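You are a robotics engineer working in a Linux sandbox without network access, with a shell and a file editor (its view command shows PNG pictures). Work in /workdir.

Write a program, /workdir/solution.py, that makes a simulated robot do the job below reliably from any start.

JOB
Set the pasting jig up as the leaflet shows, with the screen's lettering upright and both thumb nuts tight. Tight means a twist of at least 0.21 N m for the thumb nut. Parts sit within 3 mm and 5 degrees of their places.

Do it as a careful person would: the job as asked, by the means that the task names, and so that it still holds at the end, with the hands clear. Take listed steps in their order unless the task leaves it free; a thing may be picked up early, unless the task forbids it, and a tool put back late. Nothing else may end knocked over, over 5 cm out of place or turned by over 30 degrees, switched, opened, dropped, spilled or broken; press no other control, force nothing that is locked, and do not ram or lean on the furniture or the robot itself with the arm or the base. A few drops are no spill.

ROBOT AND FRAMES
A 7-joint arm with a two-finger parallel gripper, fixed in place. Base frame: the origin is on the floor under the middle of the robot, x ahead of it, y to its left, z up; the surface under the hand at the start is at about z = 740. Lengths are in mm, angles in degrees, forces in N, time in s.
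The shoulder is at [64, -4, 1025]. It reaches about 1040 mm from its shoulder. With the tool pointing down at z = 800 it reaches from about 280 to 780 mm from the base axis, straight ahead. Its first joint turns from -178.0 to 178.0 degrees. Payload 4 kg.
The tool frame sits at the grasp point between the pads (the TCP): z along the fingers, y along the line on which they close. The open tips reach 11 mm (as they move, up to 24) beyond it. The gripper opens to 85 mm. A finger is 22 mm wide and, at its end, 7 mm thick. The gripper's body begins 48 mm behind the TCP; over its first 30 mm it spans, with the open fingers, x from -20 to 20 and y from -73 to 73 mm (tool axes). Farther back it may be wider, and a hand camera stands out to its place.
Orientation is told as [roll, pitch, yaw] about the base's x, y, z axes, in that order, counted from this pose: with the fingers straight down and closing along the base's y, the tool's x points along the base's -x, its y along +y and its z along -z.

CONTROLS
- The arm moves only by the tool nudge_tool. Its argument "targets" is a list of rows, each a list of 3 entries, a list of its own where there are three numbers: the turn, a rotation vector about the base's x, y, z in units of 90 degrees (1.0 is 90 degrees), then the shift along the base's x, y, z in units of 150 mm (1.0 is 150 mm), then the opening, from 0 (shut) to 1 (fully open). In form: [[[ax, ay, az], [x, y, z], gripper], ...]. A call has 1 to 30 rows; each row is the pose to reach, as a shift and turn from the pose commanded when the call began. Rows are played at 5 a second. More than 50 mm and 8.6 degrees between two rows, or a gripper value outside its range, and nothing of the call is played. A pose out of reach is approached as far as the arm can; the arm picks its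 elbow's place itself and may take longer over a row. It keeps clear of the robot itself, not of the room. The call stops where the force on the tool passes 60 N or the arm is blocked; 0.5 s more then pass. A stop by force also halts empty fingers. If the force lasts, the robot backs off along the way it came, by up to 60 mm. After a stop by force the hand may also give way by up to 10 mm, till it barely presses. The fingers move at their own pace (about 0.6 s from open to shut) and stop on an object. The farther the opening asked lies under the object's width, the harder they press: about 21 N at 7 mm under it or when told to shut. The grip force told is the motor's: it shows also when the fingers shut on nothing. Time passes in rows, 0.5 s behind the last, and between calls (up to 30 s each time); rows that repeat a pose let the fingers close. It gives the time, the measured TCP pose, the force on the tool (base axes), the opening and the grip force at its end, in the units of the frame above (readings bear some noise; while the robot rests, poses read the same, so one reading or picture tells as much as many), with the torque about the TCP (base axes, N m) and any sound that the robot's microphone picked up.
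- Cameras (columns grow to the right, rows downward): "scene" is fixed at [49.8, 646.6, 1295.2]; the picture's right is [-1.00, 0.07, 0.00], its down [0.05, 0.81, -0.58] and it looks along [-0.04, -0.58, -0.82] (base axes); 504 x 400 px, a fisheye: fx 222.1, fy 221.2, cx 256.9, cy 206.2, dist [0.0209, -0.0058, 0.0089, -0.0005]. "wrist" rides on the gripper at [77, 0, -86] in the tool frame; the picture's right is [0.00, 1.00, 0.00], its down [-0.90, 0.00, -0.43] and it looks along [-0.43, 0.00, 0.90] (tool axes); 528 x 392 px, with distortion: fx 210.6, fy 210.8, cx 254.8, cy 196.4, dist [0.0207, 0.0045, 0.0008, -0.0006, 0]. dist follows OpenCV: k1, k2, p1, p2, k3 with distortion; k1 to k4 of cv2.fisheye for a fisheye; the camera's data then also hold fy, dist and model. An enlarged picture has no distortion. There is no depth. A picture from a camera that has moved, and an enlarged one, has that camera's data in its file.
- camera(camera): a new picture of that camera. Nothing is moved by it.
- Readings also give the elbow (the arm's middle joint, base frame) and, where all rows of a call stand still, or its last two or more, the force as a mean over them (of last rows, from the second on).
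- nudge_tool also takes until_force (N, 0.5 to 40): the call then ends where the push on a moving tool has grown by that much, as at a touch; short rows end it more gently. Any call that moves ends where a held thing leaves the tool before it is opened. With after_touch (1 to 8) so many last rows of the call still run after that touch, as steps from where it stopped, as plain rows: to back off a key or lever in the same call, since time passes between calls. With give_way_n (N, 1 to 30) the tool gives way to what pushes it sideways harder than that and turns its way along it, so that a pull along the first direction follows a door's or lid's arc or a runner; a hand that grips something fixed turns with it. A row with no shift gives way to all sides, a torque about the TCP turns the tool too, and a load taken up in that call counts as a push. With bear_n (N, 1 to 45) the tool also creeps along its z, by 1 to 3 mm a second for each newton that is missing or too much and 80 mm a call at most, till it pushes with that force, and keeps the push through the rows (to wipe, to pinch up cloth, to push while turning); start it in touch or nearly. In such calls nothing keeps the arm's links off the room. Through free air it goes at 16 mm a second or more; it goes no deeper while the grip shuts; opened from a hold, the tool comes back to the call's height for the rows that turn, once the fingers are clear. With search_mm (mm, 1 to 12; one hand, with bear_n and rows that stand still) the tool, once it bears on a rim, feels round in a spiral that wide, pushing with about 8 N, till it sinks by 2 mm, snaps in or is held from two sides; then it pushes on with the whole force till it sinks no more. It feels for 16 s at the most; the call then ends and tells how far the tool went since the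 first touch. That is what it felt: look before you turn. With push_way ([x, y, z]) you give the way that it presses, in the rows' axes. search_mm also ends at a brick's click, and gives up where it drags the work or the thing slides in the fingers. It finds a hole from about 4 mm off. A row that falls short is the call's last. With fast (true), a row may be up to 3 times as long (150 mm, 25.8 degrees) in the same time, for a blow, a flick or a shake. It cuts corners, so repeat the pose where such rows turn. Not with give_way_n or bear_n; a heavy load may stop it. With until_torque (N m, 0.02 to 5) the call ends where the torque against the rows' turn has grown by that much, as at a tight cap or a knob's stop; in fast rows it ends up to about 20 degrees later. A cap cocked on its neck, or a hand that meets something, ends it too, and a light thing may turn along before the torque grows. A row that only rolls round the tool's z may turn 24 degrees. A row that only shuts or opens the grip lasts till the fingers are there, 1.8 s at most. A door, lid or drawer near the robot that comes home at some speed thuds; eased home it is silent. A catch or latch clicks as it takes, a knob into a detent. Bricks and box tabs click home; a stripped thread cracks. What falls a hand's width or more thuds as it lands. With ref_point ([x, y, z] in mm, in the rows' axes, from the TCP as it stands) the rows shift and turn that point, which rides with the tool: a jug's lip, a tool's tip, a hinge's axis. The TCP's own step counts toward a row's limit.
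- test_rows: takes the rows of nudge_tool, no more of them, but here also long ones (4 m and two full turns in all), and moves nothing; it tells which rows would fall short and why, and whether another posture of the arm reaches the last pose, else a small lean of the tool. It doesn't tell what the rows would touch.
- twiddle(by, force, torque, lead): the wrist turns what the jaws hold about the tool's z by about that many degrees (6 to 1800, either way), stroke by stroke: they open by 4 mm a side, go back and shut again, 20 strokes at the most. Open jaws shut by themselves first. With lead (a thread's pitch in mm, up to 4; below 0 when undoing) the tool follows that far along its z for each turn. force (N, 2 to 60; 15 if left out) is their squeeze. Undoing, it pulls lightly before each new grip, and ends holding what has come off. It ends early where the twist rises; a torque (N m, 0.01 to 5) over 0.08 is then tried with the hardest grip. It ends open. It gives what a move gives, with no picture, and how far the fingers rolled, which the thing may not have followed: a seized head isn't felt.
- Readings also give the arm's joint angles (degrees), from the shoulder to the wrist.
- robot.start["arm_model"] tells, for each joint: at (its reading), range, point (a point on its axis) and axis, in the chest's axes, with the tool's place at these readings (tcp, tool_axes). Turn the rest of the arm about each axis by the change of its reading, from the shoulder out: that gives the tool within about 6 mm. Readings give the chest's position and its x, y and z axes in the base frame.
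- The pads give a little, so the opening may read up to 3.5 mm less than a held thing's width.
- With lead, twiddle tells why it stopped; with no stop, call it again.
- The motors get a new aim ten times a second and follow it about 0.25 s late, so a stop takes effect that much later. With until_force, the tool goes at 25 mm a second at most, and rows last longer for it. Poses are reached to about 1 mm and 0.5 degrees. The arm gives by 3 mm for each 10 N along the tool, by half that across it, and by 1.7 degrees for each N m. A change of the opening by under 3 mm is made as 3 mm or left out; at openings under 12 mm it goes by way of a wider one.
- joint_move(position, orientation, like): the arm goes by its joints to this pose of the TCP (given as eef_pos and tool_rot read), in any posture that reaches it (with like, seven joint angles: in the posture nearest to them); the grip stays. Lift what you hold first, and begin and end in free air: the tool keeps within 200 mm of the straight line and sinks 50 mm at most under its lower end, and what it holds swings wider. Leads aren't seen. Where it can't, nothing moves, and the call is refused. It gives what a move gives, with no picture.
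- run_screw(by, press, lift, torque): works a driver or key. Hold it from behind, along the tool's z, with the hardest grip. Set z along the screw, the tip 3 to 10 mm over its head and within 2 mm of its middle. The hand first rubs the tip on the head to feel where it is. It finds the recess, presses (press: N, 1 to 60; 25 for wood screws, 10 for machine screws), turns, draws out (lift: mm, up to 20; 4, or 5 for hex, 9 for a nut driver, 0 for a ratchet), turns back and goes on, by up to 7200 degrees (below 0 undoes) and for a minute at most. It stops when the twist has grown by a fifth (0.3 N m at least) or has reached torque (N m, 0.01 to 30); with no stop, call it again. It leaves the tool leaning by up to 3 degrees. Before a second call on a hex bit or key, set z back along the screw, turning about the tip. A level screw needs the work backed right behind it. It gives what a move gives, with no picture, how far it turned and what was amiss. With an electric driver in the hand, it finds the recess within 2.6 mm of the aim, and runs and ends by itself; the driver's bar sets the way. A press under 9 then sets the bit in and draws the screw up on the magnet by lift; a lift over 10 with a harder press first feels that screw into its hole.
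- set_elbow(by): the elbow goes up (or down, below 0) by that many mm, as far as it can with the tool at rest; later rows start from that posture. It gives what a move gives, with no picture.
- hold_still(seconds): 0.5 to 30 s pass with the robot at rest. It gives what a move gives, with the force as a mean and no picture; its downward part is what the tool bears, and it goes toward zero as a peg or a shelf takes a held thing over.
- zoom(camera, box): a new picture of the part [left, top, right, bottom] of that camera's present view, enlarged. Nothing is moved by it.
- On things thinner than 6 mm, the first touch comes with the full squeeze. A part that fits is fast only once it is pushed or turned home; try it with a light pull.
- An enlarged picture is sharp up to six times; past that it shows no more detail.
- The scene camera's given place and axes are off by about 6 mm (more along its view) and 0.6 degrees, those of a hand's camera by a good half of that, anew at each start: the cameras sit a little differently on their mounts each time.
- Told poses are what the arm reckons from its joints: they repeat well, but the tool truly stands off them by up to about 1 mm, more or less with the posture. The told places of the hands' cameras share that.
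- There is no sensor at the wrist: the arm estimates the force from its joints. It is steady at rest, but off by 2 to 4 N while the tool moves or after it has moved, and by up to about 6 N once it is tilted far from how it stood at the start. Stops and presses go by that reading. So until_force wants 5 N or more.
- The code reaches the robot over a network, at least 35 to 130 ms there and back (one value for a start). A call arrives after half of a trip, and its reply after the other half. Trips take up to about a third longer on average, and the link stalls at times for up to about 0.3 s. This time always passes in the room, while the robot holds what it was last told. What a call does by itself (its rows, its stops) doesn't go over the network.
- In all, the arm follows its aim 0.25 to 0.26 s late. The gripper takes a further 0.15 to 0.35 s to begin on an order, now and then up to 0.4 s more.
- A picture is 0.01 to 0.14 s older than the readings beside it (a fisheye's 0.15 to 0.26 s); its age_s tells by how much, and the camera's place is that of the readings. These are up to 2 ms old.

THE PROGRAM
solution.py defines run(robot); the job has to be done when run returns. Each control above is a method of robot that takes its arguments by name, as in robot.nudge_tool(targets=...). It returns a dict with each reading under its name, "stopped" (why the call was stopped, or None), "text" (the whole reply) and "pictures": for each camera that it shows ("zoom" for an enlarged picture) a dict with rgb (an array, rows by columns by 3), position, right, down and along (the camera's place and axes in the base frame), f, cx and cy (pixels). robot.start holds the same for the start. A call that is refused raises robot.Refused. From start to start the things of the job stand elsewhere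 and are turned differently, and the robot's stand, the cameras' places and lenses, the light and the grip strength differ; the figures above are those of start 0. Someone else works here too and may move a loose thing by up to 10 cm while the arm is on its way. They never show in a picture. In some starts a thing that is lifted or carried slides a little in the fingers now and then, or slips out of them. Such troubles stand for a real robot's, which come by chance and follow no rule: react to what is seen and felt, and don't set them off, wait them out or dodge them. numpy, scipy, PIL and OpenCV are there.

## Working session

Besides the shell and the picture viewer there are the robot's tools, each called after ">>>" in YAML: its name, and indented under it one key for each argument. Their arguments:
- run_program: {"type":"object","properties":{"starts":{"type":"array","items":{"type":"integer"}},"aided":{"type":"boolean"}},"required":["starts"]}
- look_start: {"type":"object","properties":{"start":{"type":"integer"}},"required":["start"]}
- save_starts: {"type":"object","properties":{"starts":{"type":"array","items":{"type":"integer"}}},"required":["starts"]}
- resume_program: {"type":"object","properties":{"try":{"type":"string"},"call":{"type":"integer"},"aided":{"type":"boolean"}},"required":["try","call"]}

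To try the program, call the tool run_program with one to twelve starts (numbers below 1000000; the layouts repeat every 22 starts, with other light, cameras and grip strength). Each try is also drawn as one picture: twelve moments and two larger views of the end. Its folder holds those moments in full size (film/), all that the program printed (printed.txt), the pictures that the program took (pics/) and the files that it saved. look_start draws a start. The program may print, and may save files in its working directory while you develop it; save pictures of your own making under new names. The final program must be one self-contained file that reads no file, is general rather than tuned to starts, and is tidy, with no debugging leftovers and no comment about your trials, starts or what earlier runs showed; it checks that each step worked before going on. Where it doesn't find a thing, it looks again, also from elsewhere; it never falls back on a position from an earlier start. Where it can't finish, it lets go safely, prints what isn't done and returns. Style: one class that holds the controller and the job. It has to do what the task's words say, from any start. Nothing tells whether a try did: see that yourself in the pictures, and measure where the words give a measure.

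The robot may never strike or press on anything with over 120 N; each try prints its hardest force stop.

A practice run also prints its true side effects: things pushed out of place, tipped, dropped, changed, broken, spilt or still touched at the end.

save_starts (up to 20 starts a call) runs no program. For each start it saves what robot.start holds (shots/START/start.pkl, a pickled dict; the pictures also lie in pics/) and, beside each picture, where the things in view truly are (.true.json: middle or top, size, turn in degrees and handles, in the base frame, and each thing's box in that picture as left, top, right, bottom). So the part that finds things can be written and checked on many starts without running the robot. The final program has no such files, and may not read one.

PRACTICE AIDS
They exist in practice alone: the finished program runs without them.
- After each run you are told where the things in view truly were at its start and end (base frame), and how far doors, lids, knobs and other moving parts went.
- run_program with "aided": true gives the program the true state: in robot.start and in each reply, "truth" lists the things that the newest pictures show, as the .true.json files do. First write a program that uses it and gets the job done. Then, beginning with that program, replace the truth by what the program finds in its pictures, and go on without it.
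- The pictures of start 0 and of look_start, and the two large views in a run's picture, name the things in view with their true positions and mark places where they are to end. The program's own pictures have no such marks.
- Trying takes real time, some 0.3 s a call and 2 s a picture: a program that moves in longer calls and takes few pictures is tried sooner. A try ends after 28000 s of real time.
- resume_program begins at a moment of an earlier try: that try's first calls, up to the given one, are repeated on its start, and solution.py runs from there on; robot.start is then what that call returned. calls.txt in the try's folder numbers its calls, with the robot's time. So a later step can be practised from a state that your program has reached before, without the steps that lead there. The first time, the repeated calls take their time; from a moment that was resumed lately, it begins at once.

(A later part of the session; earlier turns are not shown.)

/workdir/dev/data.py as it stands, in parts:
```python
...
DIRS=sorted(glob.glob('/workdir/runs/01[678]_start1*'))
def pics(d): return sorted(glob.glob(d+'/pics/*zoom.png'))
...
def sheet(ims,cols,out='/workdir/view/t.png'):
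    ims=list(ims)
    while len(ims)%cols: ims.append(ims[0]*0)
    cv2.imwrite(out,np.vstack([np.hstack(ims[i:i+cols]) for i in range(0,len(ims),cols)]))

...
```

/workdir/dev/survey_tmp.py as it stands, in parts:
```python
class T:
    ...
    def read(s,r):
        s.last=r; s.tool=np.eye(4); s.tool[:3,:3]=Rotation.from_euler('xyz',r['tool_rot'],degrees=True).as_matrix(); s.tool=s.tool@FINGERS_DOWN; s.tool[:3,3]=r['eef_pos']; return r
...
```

```bash
cd /workdir && cat src/c_vision.py
```

```text
# ---------------------------------------------------------------------------- pictures

# Redness, yellowness and brightness against the bench top: middle and spread.
COLOURS = {
    "brown": ((0.05, -0.02, -0.52), (0.10, 0.12, 0.28)),
    "pale": ((-0.06, 0.02, -0.05), (0.10, 0.10, 0.35)),
    "white": ((-0.15, -0.20, 0.00), (0.11, 0.11, 0.65)),
    "grey": ((-0.27, -0.22, -0.20), (0.22, 0.13, 0.60)),
    "black": ((-0.17, -0.21, -1.10), (0.15, 0.15, 0.45)),
    "soot": ((-0.10, -0.13, -0.90), (0.16, 0.16, 0.55)),
    "teal": ((-0.68, -0.19, -0.32), (0.25, 0.15, 0.45)),
    "paste": ((0.42, -0.14, -0.70), (0.35, 0.18, 0.50)),
    "red": ((0.75, -0.08, -0.80), (0.36, 0.20, 0.65)),
    "tan": ((0.08, 0.21, -0.40), (0.14, 0.13, 0.55)),
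    "orange": ((0.27, 0.62, -0.42), (0.17, 0.33, 0.50)),
}


def tones(rgb):
    """Colours as redness, yellowness and brightness, all logarithmic."""
    red, green, blue = np.moveaxis(np.log(rgb + np.float32(0.04)), -1, 0)
    return np.stack([red - green, green - blue, (red + green + blue) / 3], axis=-1)


def wood_colour(rgb):
    """The colour of the light wood that fills much of a picture of the bench."""
    pixels = rgb[::4, ::4].reshape(-1, 3).astype(np.float32)
    tone = tones(pixels / 150)
    wood = (np.abs(tone[:, :2] - 0.32) < 0.23).all(axis=1)
    if wood.sum() < 100:
        return np.median(pixels, axis=0) + 1
    return np.median(pixels[wood & (tone[:, 2] >= np.median(tone[wood, 2]))], axis=0)


def make_view(picture, mount, wood, hand):
    """A picture made ready for fitting; mount corrects the camera's told pose."""
    rgb = cv2.GaussianBlur((picture["rgb"] / wood).astype(np.float32), (0, 0), 0.8)
    contrast = rgb @ np.float32([[0.33, 1.2, 0.0], [0.33, -1.2, 1.5], [0.33, 0.0, -1.5]])
    grain = np.percentile(np.linalg.norm(np.diff(contrast, axis=0), axis=2), 35)
    eye = frame(picture["right"], picture["down"], picture["along"], picture["position"]) @ mount
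    return Record(contrast=contrast, tones=tones(cv2.GaussianBlur(rgb, (0, 0), 0.8)) - tones(np.ones(3)),
                  eye=eye, hand=hand, f=picture["f"], centre=np.array([picture["cx"], picture["cy"]]),
                  size=np.array(rgb.shape[1::-1]), faint=float(np.hypot(0.012, 1.5 * grain)), likeness={}, gaps=None)


def likeness(view, colour):
    if colour not in view.likeness:
        middle, spread = COLOURS[colour]
        misfit = (((view.tones - middle) / spread) ** 2).sum(axis=2)
        view.likeness[colour] = (1 / (1 + (misfit / 1.6) ** 3)).astype(np.float32)
    return view.likeness[colour]


def edge_gaps(view):
    """For eight directions, the distance of each pixel from the nearest edge that faces that way."""
    if view.gaps is None:
        dx, dy = (cv2.Sobel(view.contrast, cv2.CV_32F, *order) * 125 for order in ((1, 0), (0, 1)))
        edges = cv2.Canny(dx.astype(np.int16), dy.astype(np.int16), 1000 * view.faint, 1600 * view.faint, L2gradient=True)
        facing = np.angle(((dx + 1j * dy) ** 2).sum(axis=2))
        view.gaps = np.stack([
            cv2.distanceTransform(np.uint8((edges == 0) | (np.cos(facing - way) < 0.75)), cv2.DIST_L2, 3)
            for way in np.arange(8) * np.pi / 4])
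    return view.gaps


def project(view, points, eye=None):
    eye = view.eye if eye is None else eye
    local = (points - eye[:3, 3]) @ eye[:3, :3]
    return local[..., :2] / np.maximum(local[..., 2:], 1.0) * view.f + view.centre


def pixel_size(view, point):
    return float((point - view.eye[:3, 3]) @ view.eye[:3, 2]) / view.f


def pick(image, pixels, *layer):
    """The nearest pixels' values."""
    columns, rows = np.moveaxis(np.clip(pixels + 0.5, 0, np.array(image.shape[:-3:-1]) - 1).astype(int), -1, 0)
    return image[(*layer, rows, columns)]


def hidden(points, eye, shape, place, slack):
    """Which points the shape hides from the eye; slack shrinks the shape."""
    near = apply(inverse(place), points) @ shape.planes[:, :3].T + shape.planes[:, 3] + slack
    far = apply(inverse(place), eye) @ shape.planes[:, :3].T + shape.planes[:, 3] + slack
    fall = near - far
    crossing = near / np.where(np.abs(fall) < 1e-9, 1e-9, fall)
    enter = np.maximum.reduceat(np.where(fall > -1e-9, crossing, 0.0), shape.firsts, axis=1)
    leave = np.minimum.reduceat(np.where(fall > -1e-9, 1.0, crossing), shape.firsts, axis=1)
    return (np.maximum(enter, 0.0) < leave).any(axis=1)


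def in_sight(view, points, others):
    """Which points lie in the picture, hidden neither by the hand nor by the other things."""
    pixels, eye = project(view, points), view.eye[:3, 3]
    seen = ((pixels > 3) & (pixels < view.size - 4)).all(axis=1)
    for shape, place, slack in [(*view.hand, 0.0), *((SHAPES[t.kind], t.pose, 0.3) for t in others)]:
        if seen.any():
            seen[seen] = ~hidden(points[seen], eye, shape, place, slack)
    return seen


def shown_edges(view, shape, place, others):
    """The outlines and sharp creases in view, and their share of those that face the camera."""
    eye = view.eye[:3, 3]
    point, _, first, second = np.split(shape.edges, 4, axis=1)
    ray = apply(inverse(place), eye) - point
    rim = (ray * first).sum(axis=1) * (ray * second).sum(axis=1) < 0
    edges = shape.edges[rim | ((first * second).sum(axis=1) < 0.5)]
    edges = edges[~hidden(apply(place, edges[:, :3]), eye, shape, place, 0.03)]
    seen = in_sight(view, apply(place, edges[:, :3]), others)
    return edges[seen], seen.mean()


def shown_skin(view, shape, place, others, most=40):
    """Points of the skin in view, by colour."""
    skin = {}
    for colour, points in shape.skin.items():
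        points = points[:4 * most]
        points = points[~hidden(apply(place, points), view.eye[:3, 3], shape, place, 0.03)]
        points = points[in_sight(view, apply(place, points), others)]
        if len(points) > 3 and colour in COLOURS:
            skin[colour] = points[:most]
    return skin


def lay_edges(view, edges, place):
    """Where edges fall in the picture, and the direction across them there."""
    pixels = project(view, apply(place, edges[:, :3]))
    along = unit(project(view, apply(place, edges[:, :3] + 0.1 * edges[:, 3:6])) - pixels)
    return pixels, along[:, ::-1] * [-1, 1]


def match_edges(view, edges, place, window):
    """For each edge point the nearest clear edge in the picture: pixel, direction across, weight."""
    pixels, across = lay_edges(view, edges, place)
    offsets = np.arange(-window - 1.0, window + 1.01, 0.5)
    line = pixels[:, None] + across[:, None] * offsets[:, None]
    profile = sum(cv2.remap(view.contrast, np.float32(line + aside * across[:, None, ::-1] * [1, -1]), None,
                            cv2.INTER_LINEAR, borderMode=cv2.BORDER_REPLICATE) for aside in (-1.5, 0, 1.5)) / 3
    slope = np.linalg.norm(profile[:, 2:] - profile[:, :-2], axis=2)
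    before, peak, after, offsets = slope[:, :-2], slope[:, 1:-1], slope[:, 2:], offsets[2:-2]
    clarity = np.where((peak >= before) & (peak >= after) & (peak > 0.6 * view.faint), peak / (peak + 2 * view.faint), 0)
    best = np.arange(len(edges)), np.argmax(clarity * np.exp(-(offsets / window) ** 2), axis=1)
    nudge = 0.25 * (before - after)[best] / np.minimum((before - 2 * peak + after)[best], -1e-6)
    return pixels + across * (offsets[best[1]] + np.clip(nudge, -0.5, 0.5))[:, None], across, clarity[best]


def refine(views, kind, place, spread, others=(), window=5.0, axes=np.eye(4), mount_spread=(0,) * 6):
    """Fits a shape's edges to pictures, starting from a nearby pose.

    spread holds how far the pose may be off, in shifts and turns along the axes; mount_spread the
    same for the camera on the hand. Returns the pose and the camera's correction.
    """
    shape = SHAPES[kind]
    pivot = frame(*axes[:3, :3].T, apply(place, shape.centre))
    spread = np.array([*spread, *mount_spread], float)
    steps = np.diag(spread)[spread > 0]

    def poses(x):
        change = x @ steps
        return pivot @ pose(change[:3], change[3:6]) @ inverse(pivot) @ place, pose(change[6:9], change[9:])

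    def misses(x):
        where, mount = poses(x)
        return np.concatenate([((project(view, apply(where, edges[:, :3]), view.eye @ mount) - pixels) * across)
                               .sum(axis=1) for view, edges, pixels, across, _ in matches])

    x = np.zeros(len(steps))
    for reach in np.geomspace(max(window, 2.5), 2.0, 3 + int(window > 6) + int(window > 12)):
        where, mount = poses(x)
        matches = []
        for view in views:
            moved = Record(**{**vars(view), "eye": view.eye @ mount})
            edges, _ = shown_edges(moved, shape, where, others)
            if len(edges):
                matches.append((view, edges, *match_edges(moved, edges, where, reach)))
        if not matches:
            break
        clarity = np.concatenate([match[-1] for match in matches])
        for _ in range(3):
            miss = misses(x)
            slopes = np.column_stack([(misses(x + 1e-3 * e) - miss) / 1e-3 for e in np.eye(len(x))])
            weight = clarity / (1 + (3 * miss / reach) ** 2) * 400 * len(matches) / len(miss) / reach
            x -= np.linalg.solve(slopes.T * weight @ slopes + np.eye(len(x)), slopes.T * weight @ miss + x)
    return poses(x)


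def judge(view, kind, place, others=()):
    """How well a picture bears out a thing at a pose: by edges and by colour, and how much of it shows."""
    shape = SHAPES[kind]
    edges, share = shown_edges(view, shape, place, others)
    skin = shown_skin(view, shape, place, others)
    if len(edges) < 10 or not skin:
        return Record(kind=kind, pose=place, edges=0.0, colour=0.0, merit=0.0, share=0.0)
    slack = max(1.3, 0.4 / pixel_size(view, apply(place, shape.centre)))
    pixels, _, clarity = match_edges(view, edges, place, slack + 1)
    near = np.linalg.norm(pixels - lay_edges(view, edges, place)[0], axis=1) < slack
    support = float(np.mean(near * np.minimum(clarity / 0.45, 1)))
    colour = float(np.mean([pick(likeness(view, c), project(view, apply(place, p))).mean() for c, p in skin.items()]))
    return Record(kind=kind, pose=place, edges=support, colour=colour, merit=np.sqrt(support * colour), share=share)


def sweep(view, kind, places, shifts, slack, others):
    """Tries each pose at each shift; returns the best shifted poses, with their scores, best first."""
    shape, gaps, results = SHAPES[kind], edge_gaps(view), []
    for place in places:
        edges, _ = shown_edges(view, shape, place, others)
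        skin = shown_skin(view, shape, place, others, most=20)
        if len(edges) < 10 or not skin:
            continue
        edges = edges[::1 + len(edges) // 90]
        across = lay_edges(view, edges, place)[1]
        way = np.round(np.arctan2(across[:, 1], across[:, 0]) * 8 / np.pi).astype(int) % 8
        gap = pick(gaps, project(view, apply(place, edges[:, :3]) + shifts[:, None]), way)
        colour = np.mean([pick(likeness(view, c), project(view, apply(place, p) + shifts[:, None])).mean(axis=1)
                          for c, p in skin.items()], axis=0)
        score = np.exp(-(gap / slack) ** 2).mean(axis=1) * (colour + 0.15)
        results.append((score.max(), shifted(place, shifts[score.argmax()])))
    return sorted(results, key=lambda result: -result[0])


def grid(span, step, axes=np.eye(3)[:2]):
    line = np.arange(-int(span / step), int(span / step) + 1) * step
    return np.stack(np.meshgrid(line, line), axis=-1).reshape(-1, 2) @ axes


def blobs(view, kind, centre, span, others):
    """Places round the centre where the kind's colour gathers in a patch of about its size."""
    colour, height, _, _ = LOOKS[kind]
    step = SHAPES[kind].radius / 8
    points = centre + UP * height + grid(span, step)
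    side = round(np.sqrt(len(points)))
    like = pick(likeness(view, colour), project(view, points))
    shown = like > 0.1
    shown[shown] = in_sight(view, points[shown], others)
    like = (like * shown).reshape(side, side)
    peak = cv2.GaussianBlur(like, (0, 0), 3) - cv2.GaussianBlur(like, (0, 0), 8)
    found = np.flatnonzero((peak == cv2.dilate(peak, np.ones((11, 11)))) & (peak > 0.06))
    return points[found[np.argsort(-peak.ravel()[found])], :2]


def best_fit(view, kind, places, span, others, spread=None, axes=np.eye(4), plane=(0, 1)):
    """The best fit to be had from these poses, shifted by up to the span in a plane of the axes."""
    step = min(SHAPES[kind].radius / 16, span / 4)
    slack = max(2.0, 1.3 * step / pixel_size(view, apply(places[0], SHAPES[kind].centre)))
    shifts = grid(span, step, axes[:3, plane].T)
    starts = [places[0]] + [place for _, place in sweep(view, kind, places, shifts, slack, others)[:4]]
    fits = [refine([view], kind, place, spread or (step, step, 1, 0, 0, 6), others, 1.5 * slack, axes)[0]
            for place in starts]
    return max((judge(view, kind, place, others) for place in fits),
               key=lambda thing: thing.edges * thing.merit * thing.share ** 0.3)


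def detect(view, kind, centre, span, others, fallen=False):
    """What may be things of a kind that stand at the centre's height and within the span of it."""
    _, _, period, sides = LOOKS[kind]
    rests = [(resting(kind, -UP), period)] + [(resting(kind, side), 360) for side in sides if fallen]
    return [best_fit(view, kind, [flat(x, y, centre[2], yaw) @ rest for rest, turn in rests for yaw in range(0, turn, 9)],
                     0.55 * SHAPES[kind].radius, others)
            for x, y in blobs(view, kind, centre, span, others)[:12]]


def middle(thing):
    return apply(thing.pose, SHAPES[thing.kind].centre)


def gap_to(things, points):
    """The distance of each point from the nearest of the things or the bench."""
    return np.min([points[:, 2] - BENCH,
                   *(distance_to(SHAPES[t.kind], apply(inverse(t.pose), points)) for t in things)], axis=0)


def fits_among(thing, others):
    """Whether a thing rests on something and takes up no room that another one fills."""
    shape = SHAPES[thing.kind]
    body = apply(thing.pose, np.vstack([shape.corners, *(points[:100] for points in shape.skin.values())]))
    footprint = body * [1, 1, 0] + UP * (body[:, 2].min() + 1)
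    return (-4 < gap_to(others, body).min() < 7
            and all(np.mean(distance_to(SHAPES[t.kind], apply(inverse(t.pose), footprint)) < 0) < 0.1 for t in others))


def convincing(thing):
    return thing.edges > 0.68 and thing.colour > 0.3 and thing.share > 0.3


def identify(views, kind, centre, span, others, fallen=False):
    """Things of a kind that all the pictures agree on, the most certain first."""
    guesses = [guess for view in views for guess in detect(view, kind, centre, span, others, fallen)
               if guess.edges > 0.55 and guess.colour > 0.2 and guess.share > 0.25]
    found = []
    for guess in sorted(guesses, key=lambda thing: -thing.merit * thing.edges * thing.share):
        if fits_among(guess, others) and all(np.linalg.norm(middle(guess) - middle(t)) > 5 for t in found):
            place = refine(views, kind, guess.pose, (4, 4, 1, 0, 0, 3), others, 4.0)[0]
            verdicts = [judge(view, kind, refine([view], kind, place, (1, 1, 1, 0, 0, 0), others, 3.0)[0], others)
                        for view in views]
            weights = [1e-12 + verdict.share ** 2 / pixel_size(view, middle(guess)) ** 2
                       for view, verdict in zip(views, verdicts)]
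            edges, colour = np.average([(v.edges, v.colour) for v in verdicts], axis=0, weights=weights)
            found.append(Record(kind=kind, pose=place, edges=edges, colour=colour, merit=np.sqrt(edges * colour),
                                share=max(verdict.share for verdict in verdicts)))
    distinct = []
    for thing in sorted(filter(convincing, found), key=lambda thing: -thing.merit * thing.edges ** 2):
        if all(np.linalg.norm(middle(thing) - middle(t)) > SHAPES[kind].radius * 0.7 for t in distinct):
            distinct.append(thing)
    return distinct
```

```bash
cd /workdir && cat src/d_plan.py dev/survey_tmp.py dev/data.py dev/t8.py dev/t7.py
```

```text
# ---------------------------------------------------------------------------- planning

def round_grips(z, width, period):
    return [((0, 0, z), flat(yaw=yaw)[:3, 0], width, 0) for yaw in range(0, 180, period)]


def wall_grips(x, y, z, wall):
    return [((side * x, 0, z), (1, 0, 0), wall, 12) for side in (1, -1)] + \
           [((0, side * y, z), (0, 1, 0), wall, 0) for side in (1, -1)]


# A point that the pads must cover, the line on which they close, the width there, and a penalty.
GRIPS = {
    "chalkboard": wall_grips(75, 52.5, 15, 10),
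    "screen": wall_grips(65.8, 43.3, 23.5, 7),
    "peg": round_grips(44, 16, 15) + [((0, 0, 34), (0, 1, 0), 16, 0)],
    "clamp": [((0, 0, 32), (0, 1, 0), 22, 0), ((14.35, 0, 37), (1, 0, 0), 52.7, 25),
              ((0, 0, 18), (1, 0, 0), 24, 20), ((0, 0, 21), (0, 0, 1), 42, 20)],
    "nut": round_grips(9, 28, 36) + [((0, 0, 8), (0, 0, 1), 16, 20)],
    "squeegee": [((0, 0, 50), (0, 1, 0), 9, 0), ((0, 0, 50), (1, 0, 0), 70, 25)],
}
CARRY_HEIGHT = BENCH + 90.0
STAND_OFF = 45.0


@functools.lru_cache(maxsize=None)
def hand_balls(opening):
    """Fingers, gripper, camera and wrist as points with radii, in tool axes."""
    tip, half = fingertip(opening), opening / 2
    side = [(x, half + out * (7 + back / 5), tip - back, 0)
            for x in np.linspace(-11, 11, 5) for out in (0, 0.5, 1) for back in (0, 5, 10, 16, 24, 32, 40)]
    side += [(x, half + out, z, 14) for x in (-6, 6) for out, z in ((14, tip - 52), (20, -66))] + [(0, 28, -72, 24)]
    core = [(0, 0, -70, 22), (0, 0, -105, 38), (0, 0, -140, 38), (82, 0, -97, 32)]
    core += [(0, 0, z, 47) for z in (-190, -230, -270, -310)]
    return np.vstack([side, np.multiply(side, [1, -1, 1, 1]), core])


def clearance(tool, opening, things):
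    """The least room between hand or forearm and the bench or any of the things."""
    balls, wrist = hand_balls(round(opening)), wrist_of(tool)
    forearm = wrist + np.outer([0.3, 0.6], elbow_of(wrist) - wrist)
    room = gap_to(things, np.vstack([apply(tool, balls[:, :3]), forearm]))
    return float((room - [*balls[:, 3], 55, 55]).min())


def backed(tool, by):
    return tool @ pose((0, 0, -by))


def lifted(tool, opening, load=None):
    """The pose straight above in which hand and load, given by its corners, pass over all parts."""
    balls = hand_balls(round(opening))
    lowest = (apply(tool, balls[:, :3])[:, 2] - balls[:, 3]).min()
    if load is not None:
        lowest = min(lowest, apply(tool, load)[:, 2].min())
    return shifted(tool, UP * max(0.0, CARRY_HEIGHT - lowest))


def between(a, b, step, turn=8.0):
    """Poses from a to b, rolling the way that keeps the last joint in its range."""
    (lean_a, yaw_a, roll_a), (lean_b, yaw_b, roll_b) = posture(a), posture(b)
    yaw_b = yaw_a + roll_b - roll_a + wrap(yaw_b - roll_b - yaw_a + roll_a)
    shift = b[:3, 3] - a[:3, 3]
    count = 1 + int(max(np.linalg.norm(shift) / step, (abs(yaw_b - yaw_a) + np.linalg.norm(lean_b - lean_a)) / turn))
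    return [tool_pose(a[:3, 3] + shift * t, lean_a + (lean_b - lean_a) * t, yaw_a + (yaw_b - yaw_a) * t)
            for t in np.arange(1, count + 1) / count]


def route(start, goal, opening, things, load=None):
    """Poses that lead up, across and down, drawn in toward the robot where something is in the way."""
    choices = []
    for inward, rise in ((0, 0), (70, 0), (150, 0), (70, 100), (150, 200), (250, 100)):
        ends = [lifted(end, opening, load) for end in (start, goal)]
        stops = [shifted(end, unit((SHOULDER - end[:3, 3]) * [1, 1, 0]) * inward + UP * rise) for end in ends]
        stops = [start, ends[0], *stops, ends[1], goal]
        legs = [between(a, b, 40.0) if np.abs(a - b).max() > 1e-3 else [] for a, b in zip(stops, stops[1:])]
        across = sum(legs[1:4], [])
        room = min([clearance(p, opening, things) for p in across] + [12.0])
        if load is not None:
            room = min([gap_to(things, apply(p, load)).min() + 4 for p in across] + [room])
        choices.append((room - 8 * (not all(reachable(p, REACH + 10, 178) for p in across)), sum(legs, [])))
        if choices[-1][0] >= 12:
            break
    return max(choices, key=lambda choice: choice[0])[1]


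def strain(tool):
    """A penalty for tilt, roll and stretch; infinite out of reach."""
    tilt = angle_between(tool[:3, 2], -UP)
    if tilt > 76 or not reachable(tool, REACH + 7):
        return np.inf
    stretch = np.linalg.norm(wrist_of(tool) - SHOULDER)
    return 0.5 * tilt + max(0, abs(posture(tool)[2]) - 60) ** 2 / 250 + max(0, stretch - 680) ** 2 / 70


def alike(kind, place):
    """The poses, turned about its own z, in which a thing is just the same."""
    return [place @ flat(yaw=yaw) for yaw in range(0, 360, max(15, LOOKS[kind][2]))]


def plan_grasp(thing, goals, others, straight=False):
    """The least strained way to take a thing and set it down in one of the goal poses, or None.

    With straight, the tool has to lie along the thing's axis.
    """
    shape, kind = SHAPES[thing.kind], thing.kind
    starts = [thing.pose]
    if kind in ("peg", "nut"):
        starts.append(thing.pose @ pose((0, 0, 2 * shape.centre[2]), (0, 180, 0)))
    options = []
    for start, (point, axis, width, penalty), flip in itertools.product(starts, GRIPS[kind], (1, -1)):
        closing = flip * np.array(axis, float)
        ahead = -UP if abs(closing[2]) < 0.5 else np.array([1.0, 0.0, 0.0])
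        for swing in [0] if straight else range(0, 360, 5):
            grip = frame(np.cross(closing, ahead), closing, ahead, point) @ pose(turn=(0, swing, 0))
            tool = grip @ pose((0, 0, 6 - fingertip(width)))
            cost = penalty + strain(start @ tool)
            if np.isfinite(cost) and not (straight and abs(closing[2]) > 0.5):
                options += [(cost + strain(goal @ tool), start, goal, grip, width) for goal in goals]
    best = None
    for cost, start, goal, grip, width in sorted(options, key=lambda option: option[0])[:600]:
        if not np.isfinite(cost) or (best and cost > best.cost):
            break
        for sink, aside, gap in itertools.product((12, 9, 6.5, 5, 3.5), [0] if straight else (0, 6, -6), (7, 4)):
            total = cost + 12 - sink + abs(aside) + 2 * (7 - gap)
            if best and total >= best.cost:
                continue
            tool, opening = grip @ pose((aside, 0, sink - fingertip(width))), min(width + 2 * gap, FULL_OPENING)
            load = apply(inverse(tool), shape.corners)
            room = min(grasp_room(kind, place, tool, width, opening, others) for place in (start, goal))
            total += 3 * max(0.0, 4 - room)
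            if room > 1.2 and (not best or total < best.cost) and all(
                    reachable(p, REACH + 8, 160) for place in (start, goal)
                    for p in (place @ tool, lifted(place @ tool, width, load), backed(place @ tool, STAND_OFF))):
                best = Record(cost=total, thing=thing, turned=inverse(thing.pose) @ start, tool=tool, goal=goal,
                              width=width, opening=opening)
    return best


def grasp_room(kind, place, tool, width, opening, others):
    """The least room that the hand has while it comes to a thing, shuts and lifts."""
    itself, at = Record(kind=kind, pose=place), place @ tool
    room = min(clearance(at, width, others), clearance(at @ pose((0, 0, fingertip(width) - fingertip(opening))),
                                                       opening, [*others, itself]))
    for back in (15, 30, STAND_OFF):
        if room > 1.2:
            room = min(room, clearance(backed(at, back), opening, [*others, itself]),
                       clearance(shifted(at, UP * 1.5 * back), width, others))
    return room

class T:
    def __init__(s, robot):
        s.robot=robot; s.read(robot.start); s.aim=s.tool.copy(); s.opening=85
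    def read(s,r):
        s.last=r; s.tool=np.eye(4); s.tool[:3,:3]=Rotation.from_euler('xyz',r['tool_rot'],degrees=True).as_matrix(); s.tool=s.tool@FINGERS_DOWN; s.tool[:3,3]=r['eef_pos']; return r
    def move(s,goal):
        l0,y0,_=posture(s.aim); l1,y1,_=posture(goal); p0=s.aim[:3,3].copy(); p1=goal[:3,3]
        n=int(max(np.linalg.norm(p1-p0)/42,(abs(y1-y0)+np.linalg.norm(l1-l0))/8.2))+1
        path=[tool_pose(p0+(p1-p0)*t,l0+(l1-l0)*t,y0+(y1-y0)*t) for t in np.arange(1,n+1)/n]
        for i in range(0,n,20):
            part=path[i:i+20]
            r=s.read(s.robot.nudge_tool(targets=[[(turn_between(s.aim,q)/90).tolist(),((q-s.aim)[:3,3]/150).tolist(),s.opening/85] for q in part]))
            s.aim=part[-1]
            if 'out of reach' in r['text'] or r['stopped']: print(r); s.aim=s.tool.copy()
    def shot(s,P,half):
        d=s.tool[:3,:3].T@(np.array(P,float)-apply(s.tool,[77,0,-86.]))
        z = d @ [-0.4314, 0, 0.9021]; u = 254.8 + 210.6*d[1]/z; v = 196.4 + 210.6*(d @ [-0.9021, 0, -0.4314])/z
        h = min(196,max(half*210.6/z, 33)); w = h*528/392; u=np.clip(u,w,528-w); v=np.clip(v,h,392-h)
        return s.robot.zoom(camera='wrist', box=[u-w,v-h,u+w,v+h])
    def look(s,P,dist,half,roll=0):
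        s.move(next(viewpoints(P,dist,roll))); return s.shot(P,half)
import json,time
def run(robot):
    t0=time.time()
    a=T(robot); truth={}; log=[]
    def note(r,tag):
        log.append(tag)
        for t in r['truth']: truth[(t['name'],tuple(t['centre']))]=t
    note(robot.start,'start')
    az=heading(a.tool[:3,3]-SHOULDER)
    for d in (0,-35):
        P=apply(flat(*SHOULDER[:2],BENCH,az+d),[600,0,0]); note(a.look(P,500,390),'search')
    jig=[t for t in truth.values() if t['name']=='pasting jig'][0]
    J=np.array(jig['centre'])*[1,1,0]+[0,0,BENCH]
    for dist,roll in ((330,0),(300,90),(300,-90)):
        note(a.look(J+[0,0,20],dist,200,roll),'cal')
    F=flat(*J,heading(J-SHOULDER))
    for x,y in ((-170,-270),(-170,0),(-170,270),(150,270),(150,0),(150,-270)):
        note(a.look(apply(F,[x,y,0]),430,280),'tile')
    F=flat(*J,jig['yaw'])
    if F[:3,1]@(J-SHOULDER)<0: F=F@flat(yaw=180)
    note(a.look(apply(F,[0,230,60]),520,400),'leaflet')
    json.dump(dict(truth=list(truth.values()),log=log),open('truth.json','w'))
    a.opening=0; a.move(a.aim); print(a.last['finger_force'], time.time()-t0)
import json,glob,os,sys,cv2,numpy as np,pickle,time
np.set_printoptions(precision=2,suppress=True,linewidth=160)
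for _f in sorted(glob.glob('/workdir/src/[a-d]_*.py')): exec(compile(open(_f).read(),_f,'exec'))
NAMES={'pasting jig':'jig','small chalkboard':'chalkboard','framed screen':'screen','stop peg':'peg','toe clamp':'clamp','thumb nut':'nut','orange squeegee':'squeegee','squeegee holder':'holder','leaflet':'leaflet'}
_c=np.array([-0.4314,0,0.9021]); _c/=np.linalg.norm(_c)
CAMF=frame([0,1,0],np.cross(_c,[0,1,0]),_c,CAMERA)
def load_pic(f):
    j=json.load(open(f[:-4]+'.json')); j['rgb']=cv2.imread(f)[...,::-1].copy(); return j
def load_view(f,mount=np.eye(4),opening=85,wood=None):
    p=load_pic(f); e=frame(p['right'],p['down'],p['along'],p['position'])
    u,_,vt=np.linalg.svd(e[:3,:3]); e[:3,:3]=u@vt
    v=make_view(p,mount,wood_colour(p['rgb']) if wood is None else wood,(fingers(opening),e@inverse(CAMF))); v.name=f; v.raw=p['rgb']; return v
def truth_pose(t):
    k=NAMES[t['name']]; T=flat(*t['centre'],t['yaw'])@pose(-SHAPES[k].centre)
    if k=='nut': T=T@flat(yaw=18)
    T[2,3]=BENCH+(5 if k=='squeegee' else 0)
    return k,T
def load_truth(d):
    out=[]
    for t in json.load(open(d+'/truth.json'))['truth']:
        if t['name'] in NAMES:
            k,T=truth_pose(t)
            if not any(k==a and np.linalg.norm(T[:3,3]-b[:3,3])<5 for a,b in out): out.append((k,T))
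    if not any(k=='holder' for k,_ in out):
        T=[T for k,T in out if k=='squeegee'][0]; out.append(('holder',shifted(T,[0,0,-5])))
    return out
DIRS=sorted(glob.glob('/workdir/runs/01[678]_start1*'))
def pics(d): return sorted(glob.glob(d+'/pics/*zoom.png'))
def overlay(v,things,scale=1,hand=False,im=None):
    im=np.ascontiguousarray(v.raw[...,::-1]) if im is None else im
    if im.mean()<60: im=cv2.convertScaleAbs(im,alpha=2.5)
    im=cv2.resize(im,None,fx=scale,fy=scale,interpolation=cv2.INTER_CUBIC)
    for i,(k,T) in enumerate(things):
        P=apply(T,shown_edges(v,SHAPES[k],T,[Record(kind=a,pose=b) for j,(a,b) in enumerate(things) if j!=i and a!='holder'])[0][:,:3]); ok=slice(None)
        for u in project(v,P[ok]): cv2.circle(im,tuple((((u+.5)*scale-.5)*16).round().astype(int).tolist()),10,(0,255,0),-1,cv2.LINE_AA,4)
    if hand:
        s,T=v.hand; g=np.stack(np.meshgrid(np.arange(0,528,2),np.arange(0,393,2)),-1).reshape(-1,2)
        m=hidden(on_level(v,g,BENCH),v.eye[:3,3],s,T,-.6).reshape(197,264).astype(np.uint8)
        for c in cv2.findContours(m,cv2.RETR_LIST,cv2.CHAIN_APPROX_NONE)[0]: cv2.polylines(im,[c*2*scale],True,(255,255,0),1)
    return im
def sheet(ims,cols,out='/workdir/view/t.png'):
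    ims=list(ims)
    while len(ims)%cols: ims.append(ims[0]*0)
    cv2.imwrite(out,np.vstack([np.hstack(ims[i:i+cols]) for i in range(0,len(ims),cols)]))

def on_level(view, pixels, z):
    rays = np.insert((np.asarray(pixels, float) - view.centre) / view.f, 2, 1.0, axis=-1) @ view.eye[:3, :3].T
    return view.eye[:3, 3] + rays * (z - view.eye[2, 3]) / np.minimum(rays[..., 2:], -0.05)
def err(A,B):
    D=inverse(B)@A; return np.r_[(A-B)[:3,3],turn_between(B,A)]
exec(open('/workdir/dev/data.py').read())
SEATS=[("chalkboard",flat(0,12,20)),("peg",flat(*HOLE,5)),("peg",flat(-HOLE[0],HOLE[1],5)),("screen",flat(0,12,24)),("clamp",flat(*STUD,20,180)),("clamp",flat(-STUD[0],12,20)),("nut",flat(*STUD,62)),("nut",flat(-STUD[0],12,62)),("squeegee",flat(0,SLOT_Y,5))]
for d in DIRS[int(sys.argv[1])::2]:
    th=[Record(kind=k,pose=T,done=False) for k,T in load_truth(d)]; J=[t.pose for t in th if t.kind=='jig'][0]; msg=''; t0=time.time()
    spot=[t.pose[:3,3].copy() for t in th if t.kind=='chalkboard'][0]
    for kind,seat in SEATS:
        ps=[plan_grasp(t,alike(kind,J@seat),[o for o in th if o is not t],kind=='nut') for t in th if t.kind==kind and not t.done]
        ps=[p for p in ps if p]
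        if ps:
            p=min(ps,key=lambda p:p.cost); t=p.thing; A=t.pose@p.turned@p.tool; B=p.goal@p.tool
            msg+=' %s:%d(w%d t%d r%d/%d)'%(kind[:3],p.cost,p.width,angle_between(A[:3,2],-UP),posture(A)[2],posture(B)[2])
        else:
            t=[t for t in th if t.kind==kind and not t.done][0]
            p=plan_grasp(t,[flat(*spot,y) for y in range(0,360,30)],[o for o in th if o is not t])
            msg+=' %s:NONE[%s]'%(kind[:3],p and '%d t%d'%(p.cost,angle_between((t.pose@p.turned@p.tool)[:3,2],-UP)))
        t.done=True; t.pose=J@seat
    print(int(d[-3:])%22,round(time.time()-t0),msg,flush=True)
exec(open('/workdir/dev/data.py').read())
cal=pickle.load(open('dev/cal.pkl','rb')); part=int(sys.argv[1])
for d in DIRS[part::2]:
    tr=load_truth(d); M,wood=cal[d]; f=pics(d); J=[T for k,T in tr if k=='jig'][0]; t0=time.time()
    vs=[load_view(g,M,wood=wood) for g in f[5:11]]
    known=[Record(kind='jig',pose=J)]
    F=J if J[:3,1]@(J[:3,3]-SHOULDER)>0 else J@flat(yaw=180)
    known.append(best_fit(load_view(f[11],M,wood=wood),'leaflet',[F@flat(0,250,0,y) for y in range(-28,29,7)],220,known))
    msg=''
    for kind,n in (('screen',1),('chalkboard',1),('squeegee in its holder',1),('clamp',2),('nut',2),('peg',2)):
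        ts=identify(vs,kind,J[:3,3],480,known)
        for i,t in enumerate(ts):
            e=min([np.linalg.norm(middle(t)-apply(T,SHAPES[k].centre)) for k,T in tr if k==kind.split()[0]]+[99])
            if i>=n or e>4.5 or t.edges<.85 or t.colour<.5: msg+=' | %s%s e%.1f (%.2f %.2f %.2f)'%('EXTRA ' if i>=n else '',kind,e,t.edges,t.colour,t.share)
        if len(ts)<n: msg+=' | MISSING '+kind
        known+=ts[:n]
        if kind=='squeegee' and ts: known.append(Record(kind='holder',pose=shifted(ts[0].pose,-5*UP)))
    print(d[-3:],round(time.time()-t0),msg,flush=True)
```

View /workdir/start0/pics/000_scene.png

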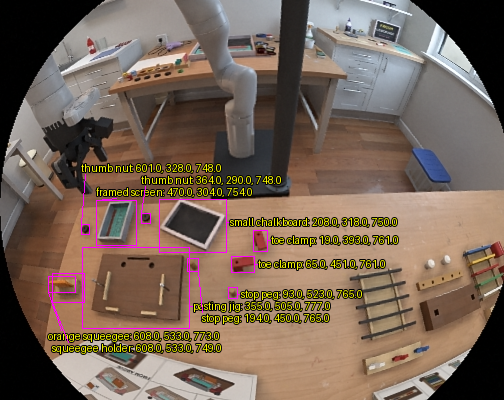

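```bash
cd /workdir && ls runs runs/016_start100 runs/016_start100/pics view; cat runs/016_start100/calls.txt | head -20; cat start0/pics/000_wrist.json; cat dev/t3.py; cat dev/t5.py
```

```text
runs:
002_start1
004_start2
005_start2
006_start2
007_start21
008_start21
009_start21
010_start21
011_start21
012_start21
013_start21
014_start21
015_start100
015_start101
016_start100
016_start101
017_start102
017_start103
017_start104
017_start105
017_start106
017_start107
017_start108
017_start109
017_start110
017_start111
018_start112
018_start113
018_start114
018_start115
018_start116
018_start117
018_start118
018_start119
018_start120
018_start121

runs/016_start100:
calls.txt
film
film.png
pics
printed.txt
solution.py
truth.json

runs/016_start100/pics:
000_scene.json
000_scene.png
000_wrist.json
000_wrist.png
004_zoom.json
004_zoom.png
006_zoom.json
006_zoom.png
009_zoom.json
009_zoom.png
011_zoom.json
011_zoom.png
015_zoom.json
015_zoom.png
017_zoom.json
017_zoom.png
020_zoom.json
020_zoom.png
022_zoom.json
022_zoom.png
025_zoom.json
025_zoom.png
027_zoom.json
027_zoom.png
029_zoom.json
029_zoom.png
032_zoom.json
032_zoom.png

view:
layouts.txt
sc0.png
sc12.png
sc18.png
sc6.png
t.png
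t_leaflet.png
t_peg.png
z.png
z1.png
z2.png
z3.png
z4.png
1 4.6 s nudge_tool
2 5.8 s nudge_tool
3 5.9 s zoom
4 8.8 s nudge_tool
5 8.9 s zoom
6 11.3 s nudge_tool
7 11.4 s zoom
8 14.2 s nudge_tool
9 14.2 s zoom
10 18.9 s nudge_tool
11 20.6 s nudge_tool
12 20.7 s zoom
13 23.8 s nudge_tool
14 23.9 s zoom
15 26.5 s nudge_tool
16 26.6 s zoom
17 28.4 s nudge_tool
18 28.5 s zoom
19 31.0 s nudge_tool
20 31.1 s zoom
{"position": [283.1, 351.6, 1106.4], "right": [0.0006, 1.0, -0.0002], "down": [0.9021, -0.0005, 0.4314], "along": [0.4314, -0.0004, -0.9021], "f": 210.6, "cx": 254.8, "cy": 196.4, "fy": 210.8, "dist": [0.0207, 0.0045, 0.0008, -0.0006, 0], "model": "radial", "age_s": 0.034}exec(open('/workdir/dev/data.py').read())
out={}
for d in DIRS:
    tr=load_truth(d); J=[T for k,T in tr if k=='jig'][0]; f=pics(d); t0=time.time()
    wood=wood_colour(load_pic(f[9])['rgb'])
    vs=[load_view(g,wood=wood) for g in f[2:5]]
    # each view alone, then together
    own=[refine([v],'jig',J,(8,8,8,.5,.5,2),window=12)[0] for v in vs]
    P,M=refine(vs,'jig',J,(8,8,.3,0,0,2),window=12,mount_spread=(4,4,6,.4,.4,.4))
    vs=[load_view(g,M,wood=wood) for g in f[2:5]]
    own2=[refine([v],'jig',P,(3,3,3,.3,.3,1),window=4)[0] for v in vs]
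    q=[judge(v,'jig',T) for v,T in zip(vs,own2)]
    print(d[-3:],err(P,J)[[0,1,2,5]],err(M,np.eye(4)),np.array([err(T,P)[:3] for T in own2]).std(0),np.array([[a.edges,a.colour] for a in q]).ravel(),round(time.time()-t0,1))
    out[d]=(M,wood)
pickle.dump(out,open('dev/cal.pkl','wb'))
exec(open('/workdir/dev/data.py').read())
cal=pickle.load(open('dev/cal.pkl','rb'))
import collections
kinds=sys.argv[1].split(','); idx=eval(sys.argv[2]); fallen=len(sys.argv)>3
R=collections.defaultdict(list); bad=[]
for d in DIRS:
    tr=load_truth(d); M,wood=cal[d]; f=pics(d); J=[T for k,T in tr if k=='jig'][0]; bestq=collections.defaultdict(float)
    for i in idx:
        v=load_view(f[i],M,wood=wood) if i>1 else load_view(f[i])
        for kind in kinds:
            order=['jig','leaflet','chalkboard','screen','holder']
            oth=[Record(kind=k,pose=T) for k,T in tr if k in (order[:order.index(kind)] if kind in order else order)]
            t0=time.time(); c=J[:3,3]+UP*(5 if kind=='squeegee' else 0)
            F=J if J[:3,1]@(J[:3,3]-SHOULDER)>0 else J@flat(yaw=180); ds=detect(v,kind,c,480,oth,fallen) if kind!='leaflet' else [best_fit(v,kind,[F@flat(0,250,0,y) for y in range(-28,29,7)],220,oth)]; R[kind,'t'].append(time.time()-t0)
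            for q in ds:
                hit=[j for j,(k,T) in enumerate(tr) if k==kind and np.linalg.norm(apply(q.pose,SHAPES[k].centre)-apply(T,SHAPES[k].centre))<(12 if kind in('jig','leaflet') else 6) and q.pose[2,2]>.9 and (kind=='peg' or abs((turn_between(T,q.pose)[2]+LOOKS.get(kind,(0,0,360))[2]/2)%LOOKS.get(kind,(0,0,360))[2]-LOOKS.get(kind,(0,0,360))[2]/2)<(19 if kind=='nut' else 6))]
                R[kind,bool(hit)].append((q.merit,q.edges,q.colour,q.share))
                if hit: bestq[hit[0]]=max(bestq[hit[0]],q.merit*(q.share>.45))
                elif q.share>.45: bad.append((q.merit,d[-3:],i,kind,q.edges,q.colour,q.share,v,q.pose))
    for j,(k,T) in enumerate(tr):
        if k in kinds: R[k,'best'].append((round(float(bestq[j]),2),d[-3:]))
for k in kinds:
    print(k,'time',np.mean(R[k,'t']).round(2),'worst best',sorted(R[k,'best'])[:6])
    for h in (True,False):
        if R[k,h]: print('  ',h,len(R[k,h]),*np.percentile(R[k,h],[2,50,98],axis=0).T)
bad.sort(key=lambda b:-b[0]); ims=[]
for b in bad[:8]:
    print([round(float(x),2) if not isinstance(x,str) else x for x in b[:7]]); ims.append(overlay(b[7],[(b[3],b[8])]))
if ims: sheet(ims,4,'view/t_%s.png'%kinds[0])
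```

```bash
cd /workdir && cat > dev/t9.py <<'EOF'
exec(open('/workdir/dev/data.py').read())
d=DIRS[1]; f=pics(d)
ims=[cv2.imread(g) for g in (f[2],f[3],f[6],f[11])]
sheet(ims,2)
EOF
python3 dev/t9.py; cat view/layouts.txt | head -30; ls runs/004_start2/pics runs/005_start2/pics runs/006_start2/pics | head -80
```

```text
== 0 [360.6, 352.8, 1020.4] [44.6, 22.7, -7.1, 82.9, 2.8, 74.5, 128.0] 11 11
    framed screen      [470.0, 304.0, 754.0] [139.0, 94.0, 28.0] -91.0 0 rel [ 115. -201.] -91 r 560 True 
    orange squeegee    [608.0, 533.0, 773.0] [70.0, 9.0, 56.0] 7.0 0 rel [253.  28.] 7 r 809 True 
    pasting jig        [355.0, 505.0, 777.0] [260.0, 170.0, 74.0] 0.0 0 rel [0. 0.] 0 r 617 True 
    small chalkboard   [208.0, 318.0, 750.0] [160.0, 115.0, 20.0] 154.0 0 rel [-147. -187.] 154 r 380 True 
    squeegee holder    [608.0, 533.0, 749.0] [90.0, 44.0, 19.0] 7.0 0 rel [253.  28.] 7 r 809 True 
    stop peg           [93.0, 523.0, 765.0] [16.0, 16.0, 50.0] -34.0 0 rel [-262.   18.] -34 r 531 True 
    stop peg           [194.0, 450.0, 765.0] [16.0, 16.0, 50.0] 38.0 0 rel [-161.  -55.] 38 r 490 True 
    thumb nut          [364.0, 290.0, 748.0] [29.0, 28.0, 16.0] -20.0 0 rel [   9. -215.] -20 r 465 True 
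    thumb nut          [601.0, 328.0, 748.0] [29.0, 28.0, 16.0] 107.0 0 rel [ 246. -177.] 107 r 685 True 
    toe clamp          [65.0, 451.0, 761.0] [53.0, 22.0, 42.0] -173.0 0 rel [-290.  -54.] -173 r 456 True 
    toe clamp          [19.0, 393.0, 761.0] [53.0, 22.0, 42.0] 102.0 0 rel [-336. -112.] 102 r 393 True 
== 1 [450.4, -92.4, 1038.3] [18.1, 15.4, 41.3, 93.4, -10.5, 75.2, -155.1] 10 10
    framed screen      [601.0, -75.0, 754.0] [139.0, 94.0, 28.0] -3.0 0 rel [ 123. -182.] 42 r 606 True 
    orange squeegee    [826.0, -31.0, 773.0] [70.0, 9.0, 56.0] -36.0 0 rel [251.   8.] 9 r 827 True 
    pasting jig        [643.0, 141.0, 777.0] [260.0, 170.0, 74.0] -45.0 0 rel [0. 0.] 0 r 658 True 
    small chalkboard   [418.0, 128.0, 750.0] [160.0, 115.0, 20.0] -43.0 0 rel [-150. -168.] 2 r 437 True 
    stop peg           [307.0, 262.0, 765.0] [16.0, 16.0, 50.0] -78.0 0 rel [-323. -152.] -33 r 404 True 
    stop peg           [476.0, 256.0, 765.0] [16.0, 16.0, 50.0] -140.0 0 rel [-199.  -37.] -95 r 540 True 
    thumb nut          [752.0, -120.0, 748.0] [29.0, 28.0, 16.0] 33.0 0 rel [ 262. -107.] 78 r 762 False 
    thumb nut          [822.0, 73.0, 748.0] [29.0, 28.0, 16.0] -105.0 0 rel [175.  78.] -60 r 825 False 
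    toe clamp          [588.0, 373.0, 761.0] [53.0, 22.0, 42.0] -108.0 0 rel [-203.  125.] -63 r 696 True 
    toe clamp          [518.0, 302.0, 761.0] [53.0, 22.0, 42.0] -107.0 0 rel [-202.   25.] -62 r 600 True 
== 2 [483.3, 93.2, 1024.6] [-27.8, 31.8, -65.5, 87.0, 29.2, 79.9, 140.6] 11 11
    framed screen      [507.0, -61.0, 754.0] [139.0, 94.0, 28.0] -179.0 0 rel [ 256. -148.] -89 r 511 True 
    orange squeegee    [684.0, -18.0, 773.0] [70.0, 9.0, 56.0] -86.0 0 rel [213.  29.] 4 r 684 True 
    pasting jig        [655.0, 195.0, 777.0] [260.0, 170.0, 74.0] -90.0 0 rel [0. 0.] 0 r 683 True 
    small chalkboard   [483.0, 359.0, 750.0] [160.0, 115.0, 20.0] 88.0 0 rel [-164. -172.] 178 r 602 True 
    squeegee holder    [684.0, -18.0, 749.0] [90.0, 44.0, 19.0] -86.0 0 rel [213.  29.] 4 r 684 True 
    stop peg           [590.0, 425.0, 765.0] [16.0, 16.0, 50.0] 29.0 0 rel [-230.  -65.] 119 r 727 True 
runs/004_start2/pics:
000_scene.json
000_scene.png
000_wrist.json
000_wrist.png
001_zoom.json
001_zoom.png
002_zoom.json
002_zoom.png
003_zoom.json
003_zoom.png
004_zoom.json
004_zoom.png
005_zoom.json
005_zoom.png

runs/005_start2/pics:
000_scene.json
000_scene.png
000_wrist.json
000_wrist.png
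002_zoom.json
002_zoom.png
003_zoom.json
003_zoom.png
004_zoom.json
004_zoom.png
005_zoom.json
005_zoom.png
006_zoom.json
006_zoom.png
007_zoom.json
007_zoom.png
008_zoom.json
008_zoom.png
009_zoom.json
009_zoom.png
010_zoom.json
010_zoom.png
011_zoom.json
011_zoom.png
015_zoom.json
015_zoom.png
017_zoom.json
017_zoom.png

runs/006_start2/pics:
000_scene.json
000_scene.png
000_wrist.json
000_wrist.png
002_zoom.json
002_zoom.png
004_zoom.json
004_zoom.png
007_zoom.json
007_zoom.png
010_zoom.json
010_zoom.png
013_zoom.json
013_zoom.png
015_zoom.json
015_zoom.png
019_zoom.json
019_zoom.png
021_zoom.json
021_zoom.png
023_zoom.json
023_zoom.png
027_zoom.json
027_zoom.png
030_zoom.json
030_zoom.png
032_zoom.json
032_zoom.png
036_zoom.json
036_zoom.png
038_zoom.json
038_zoom.png
041_zoom.json
```

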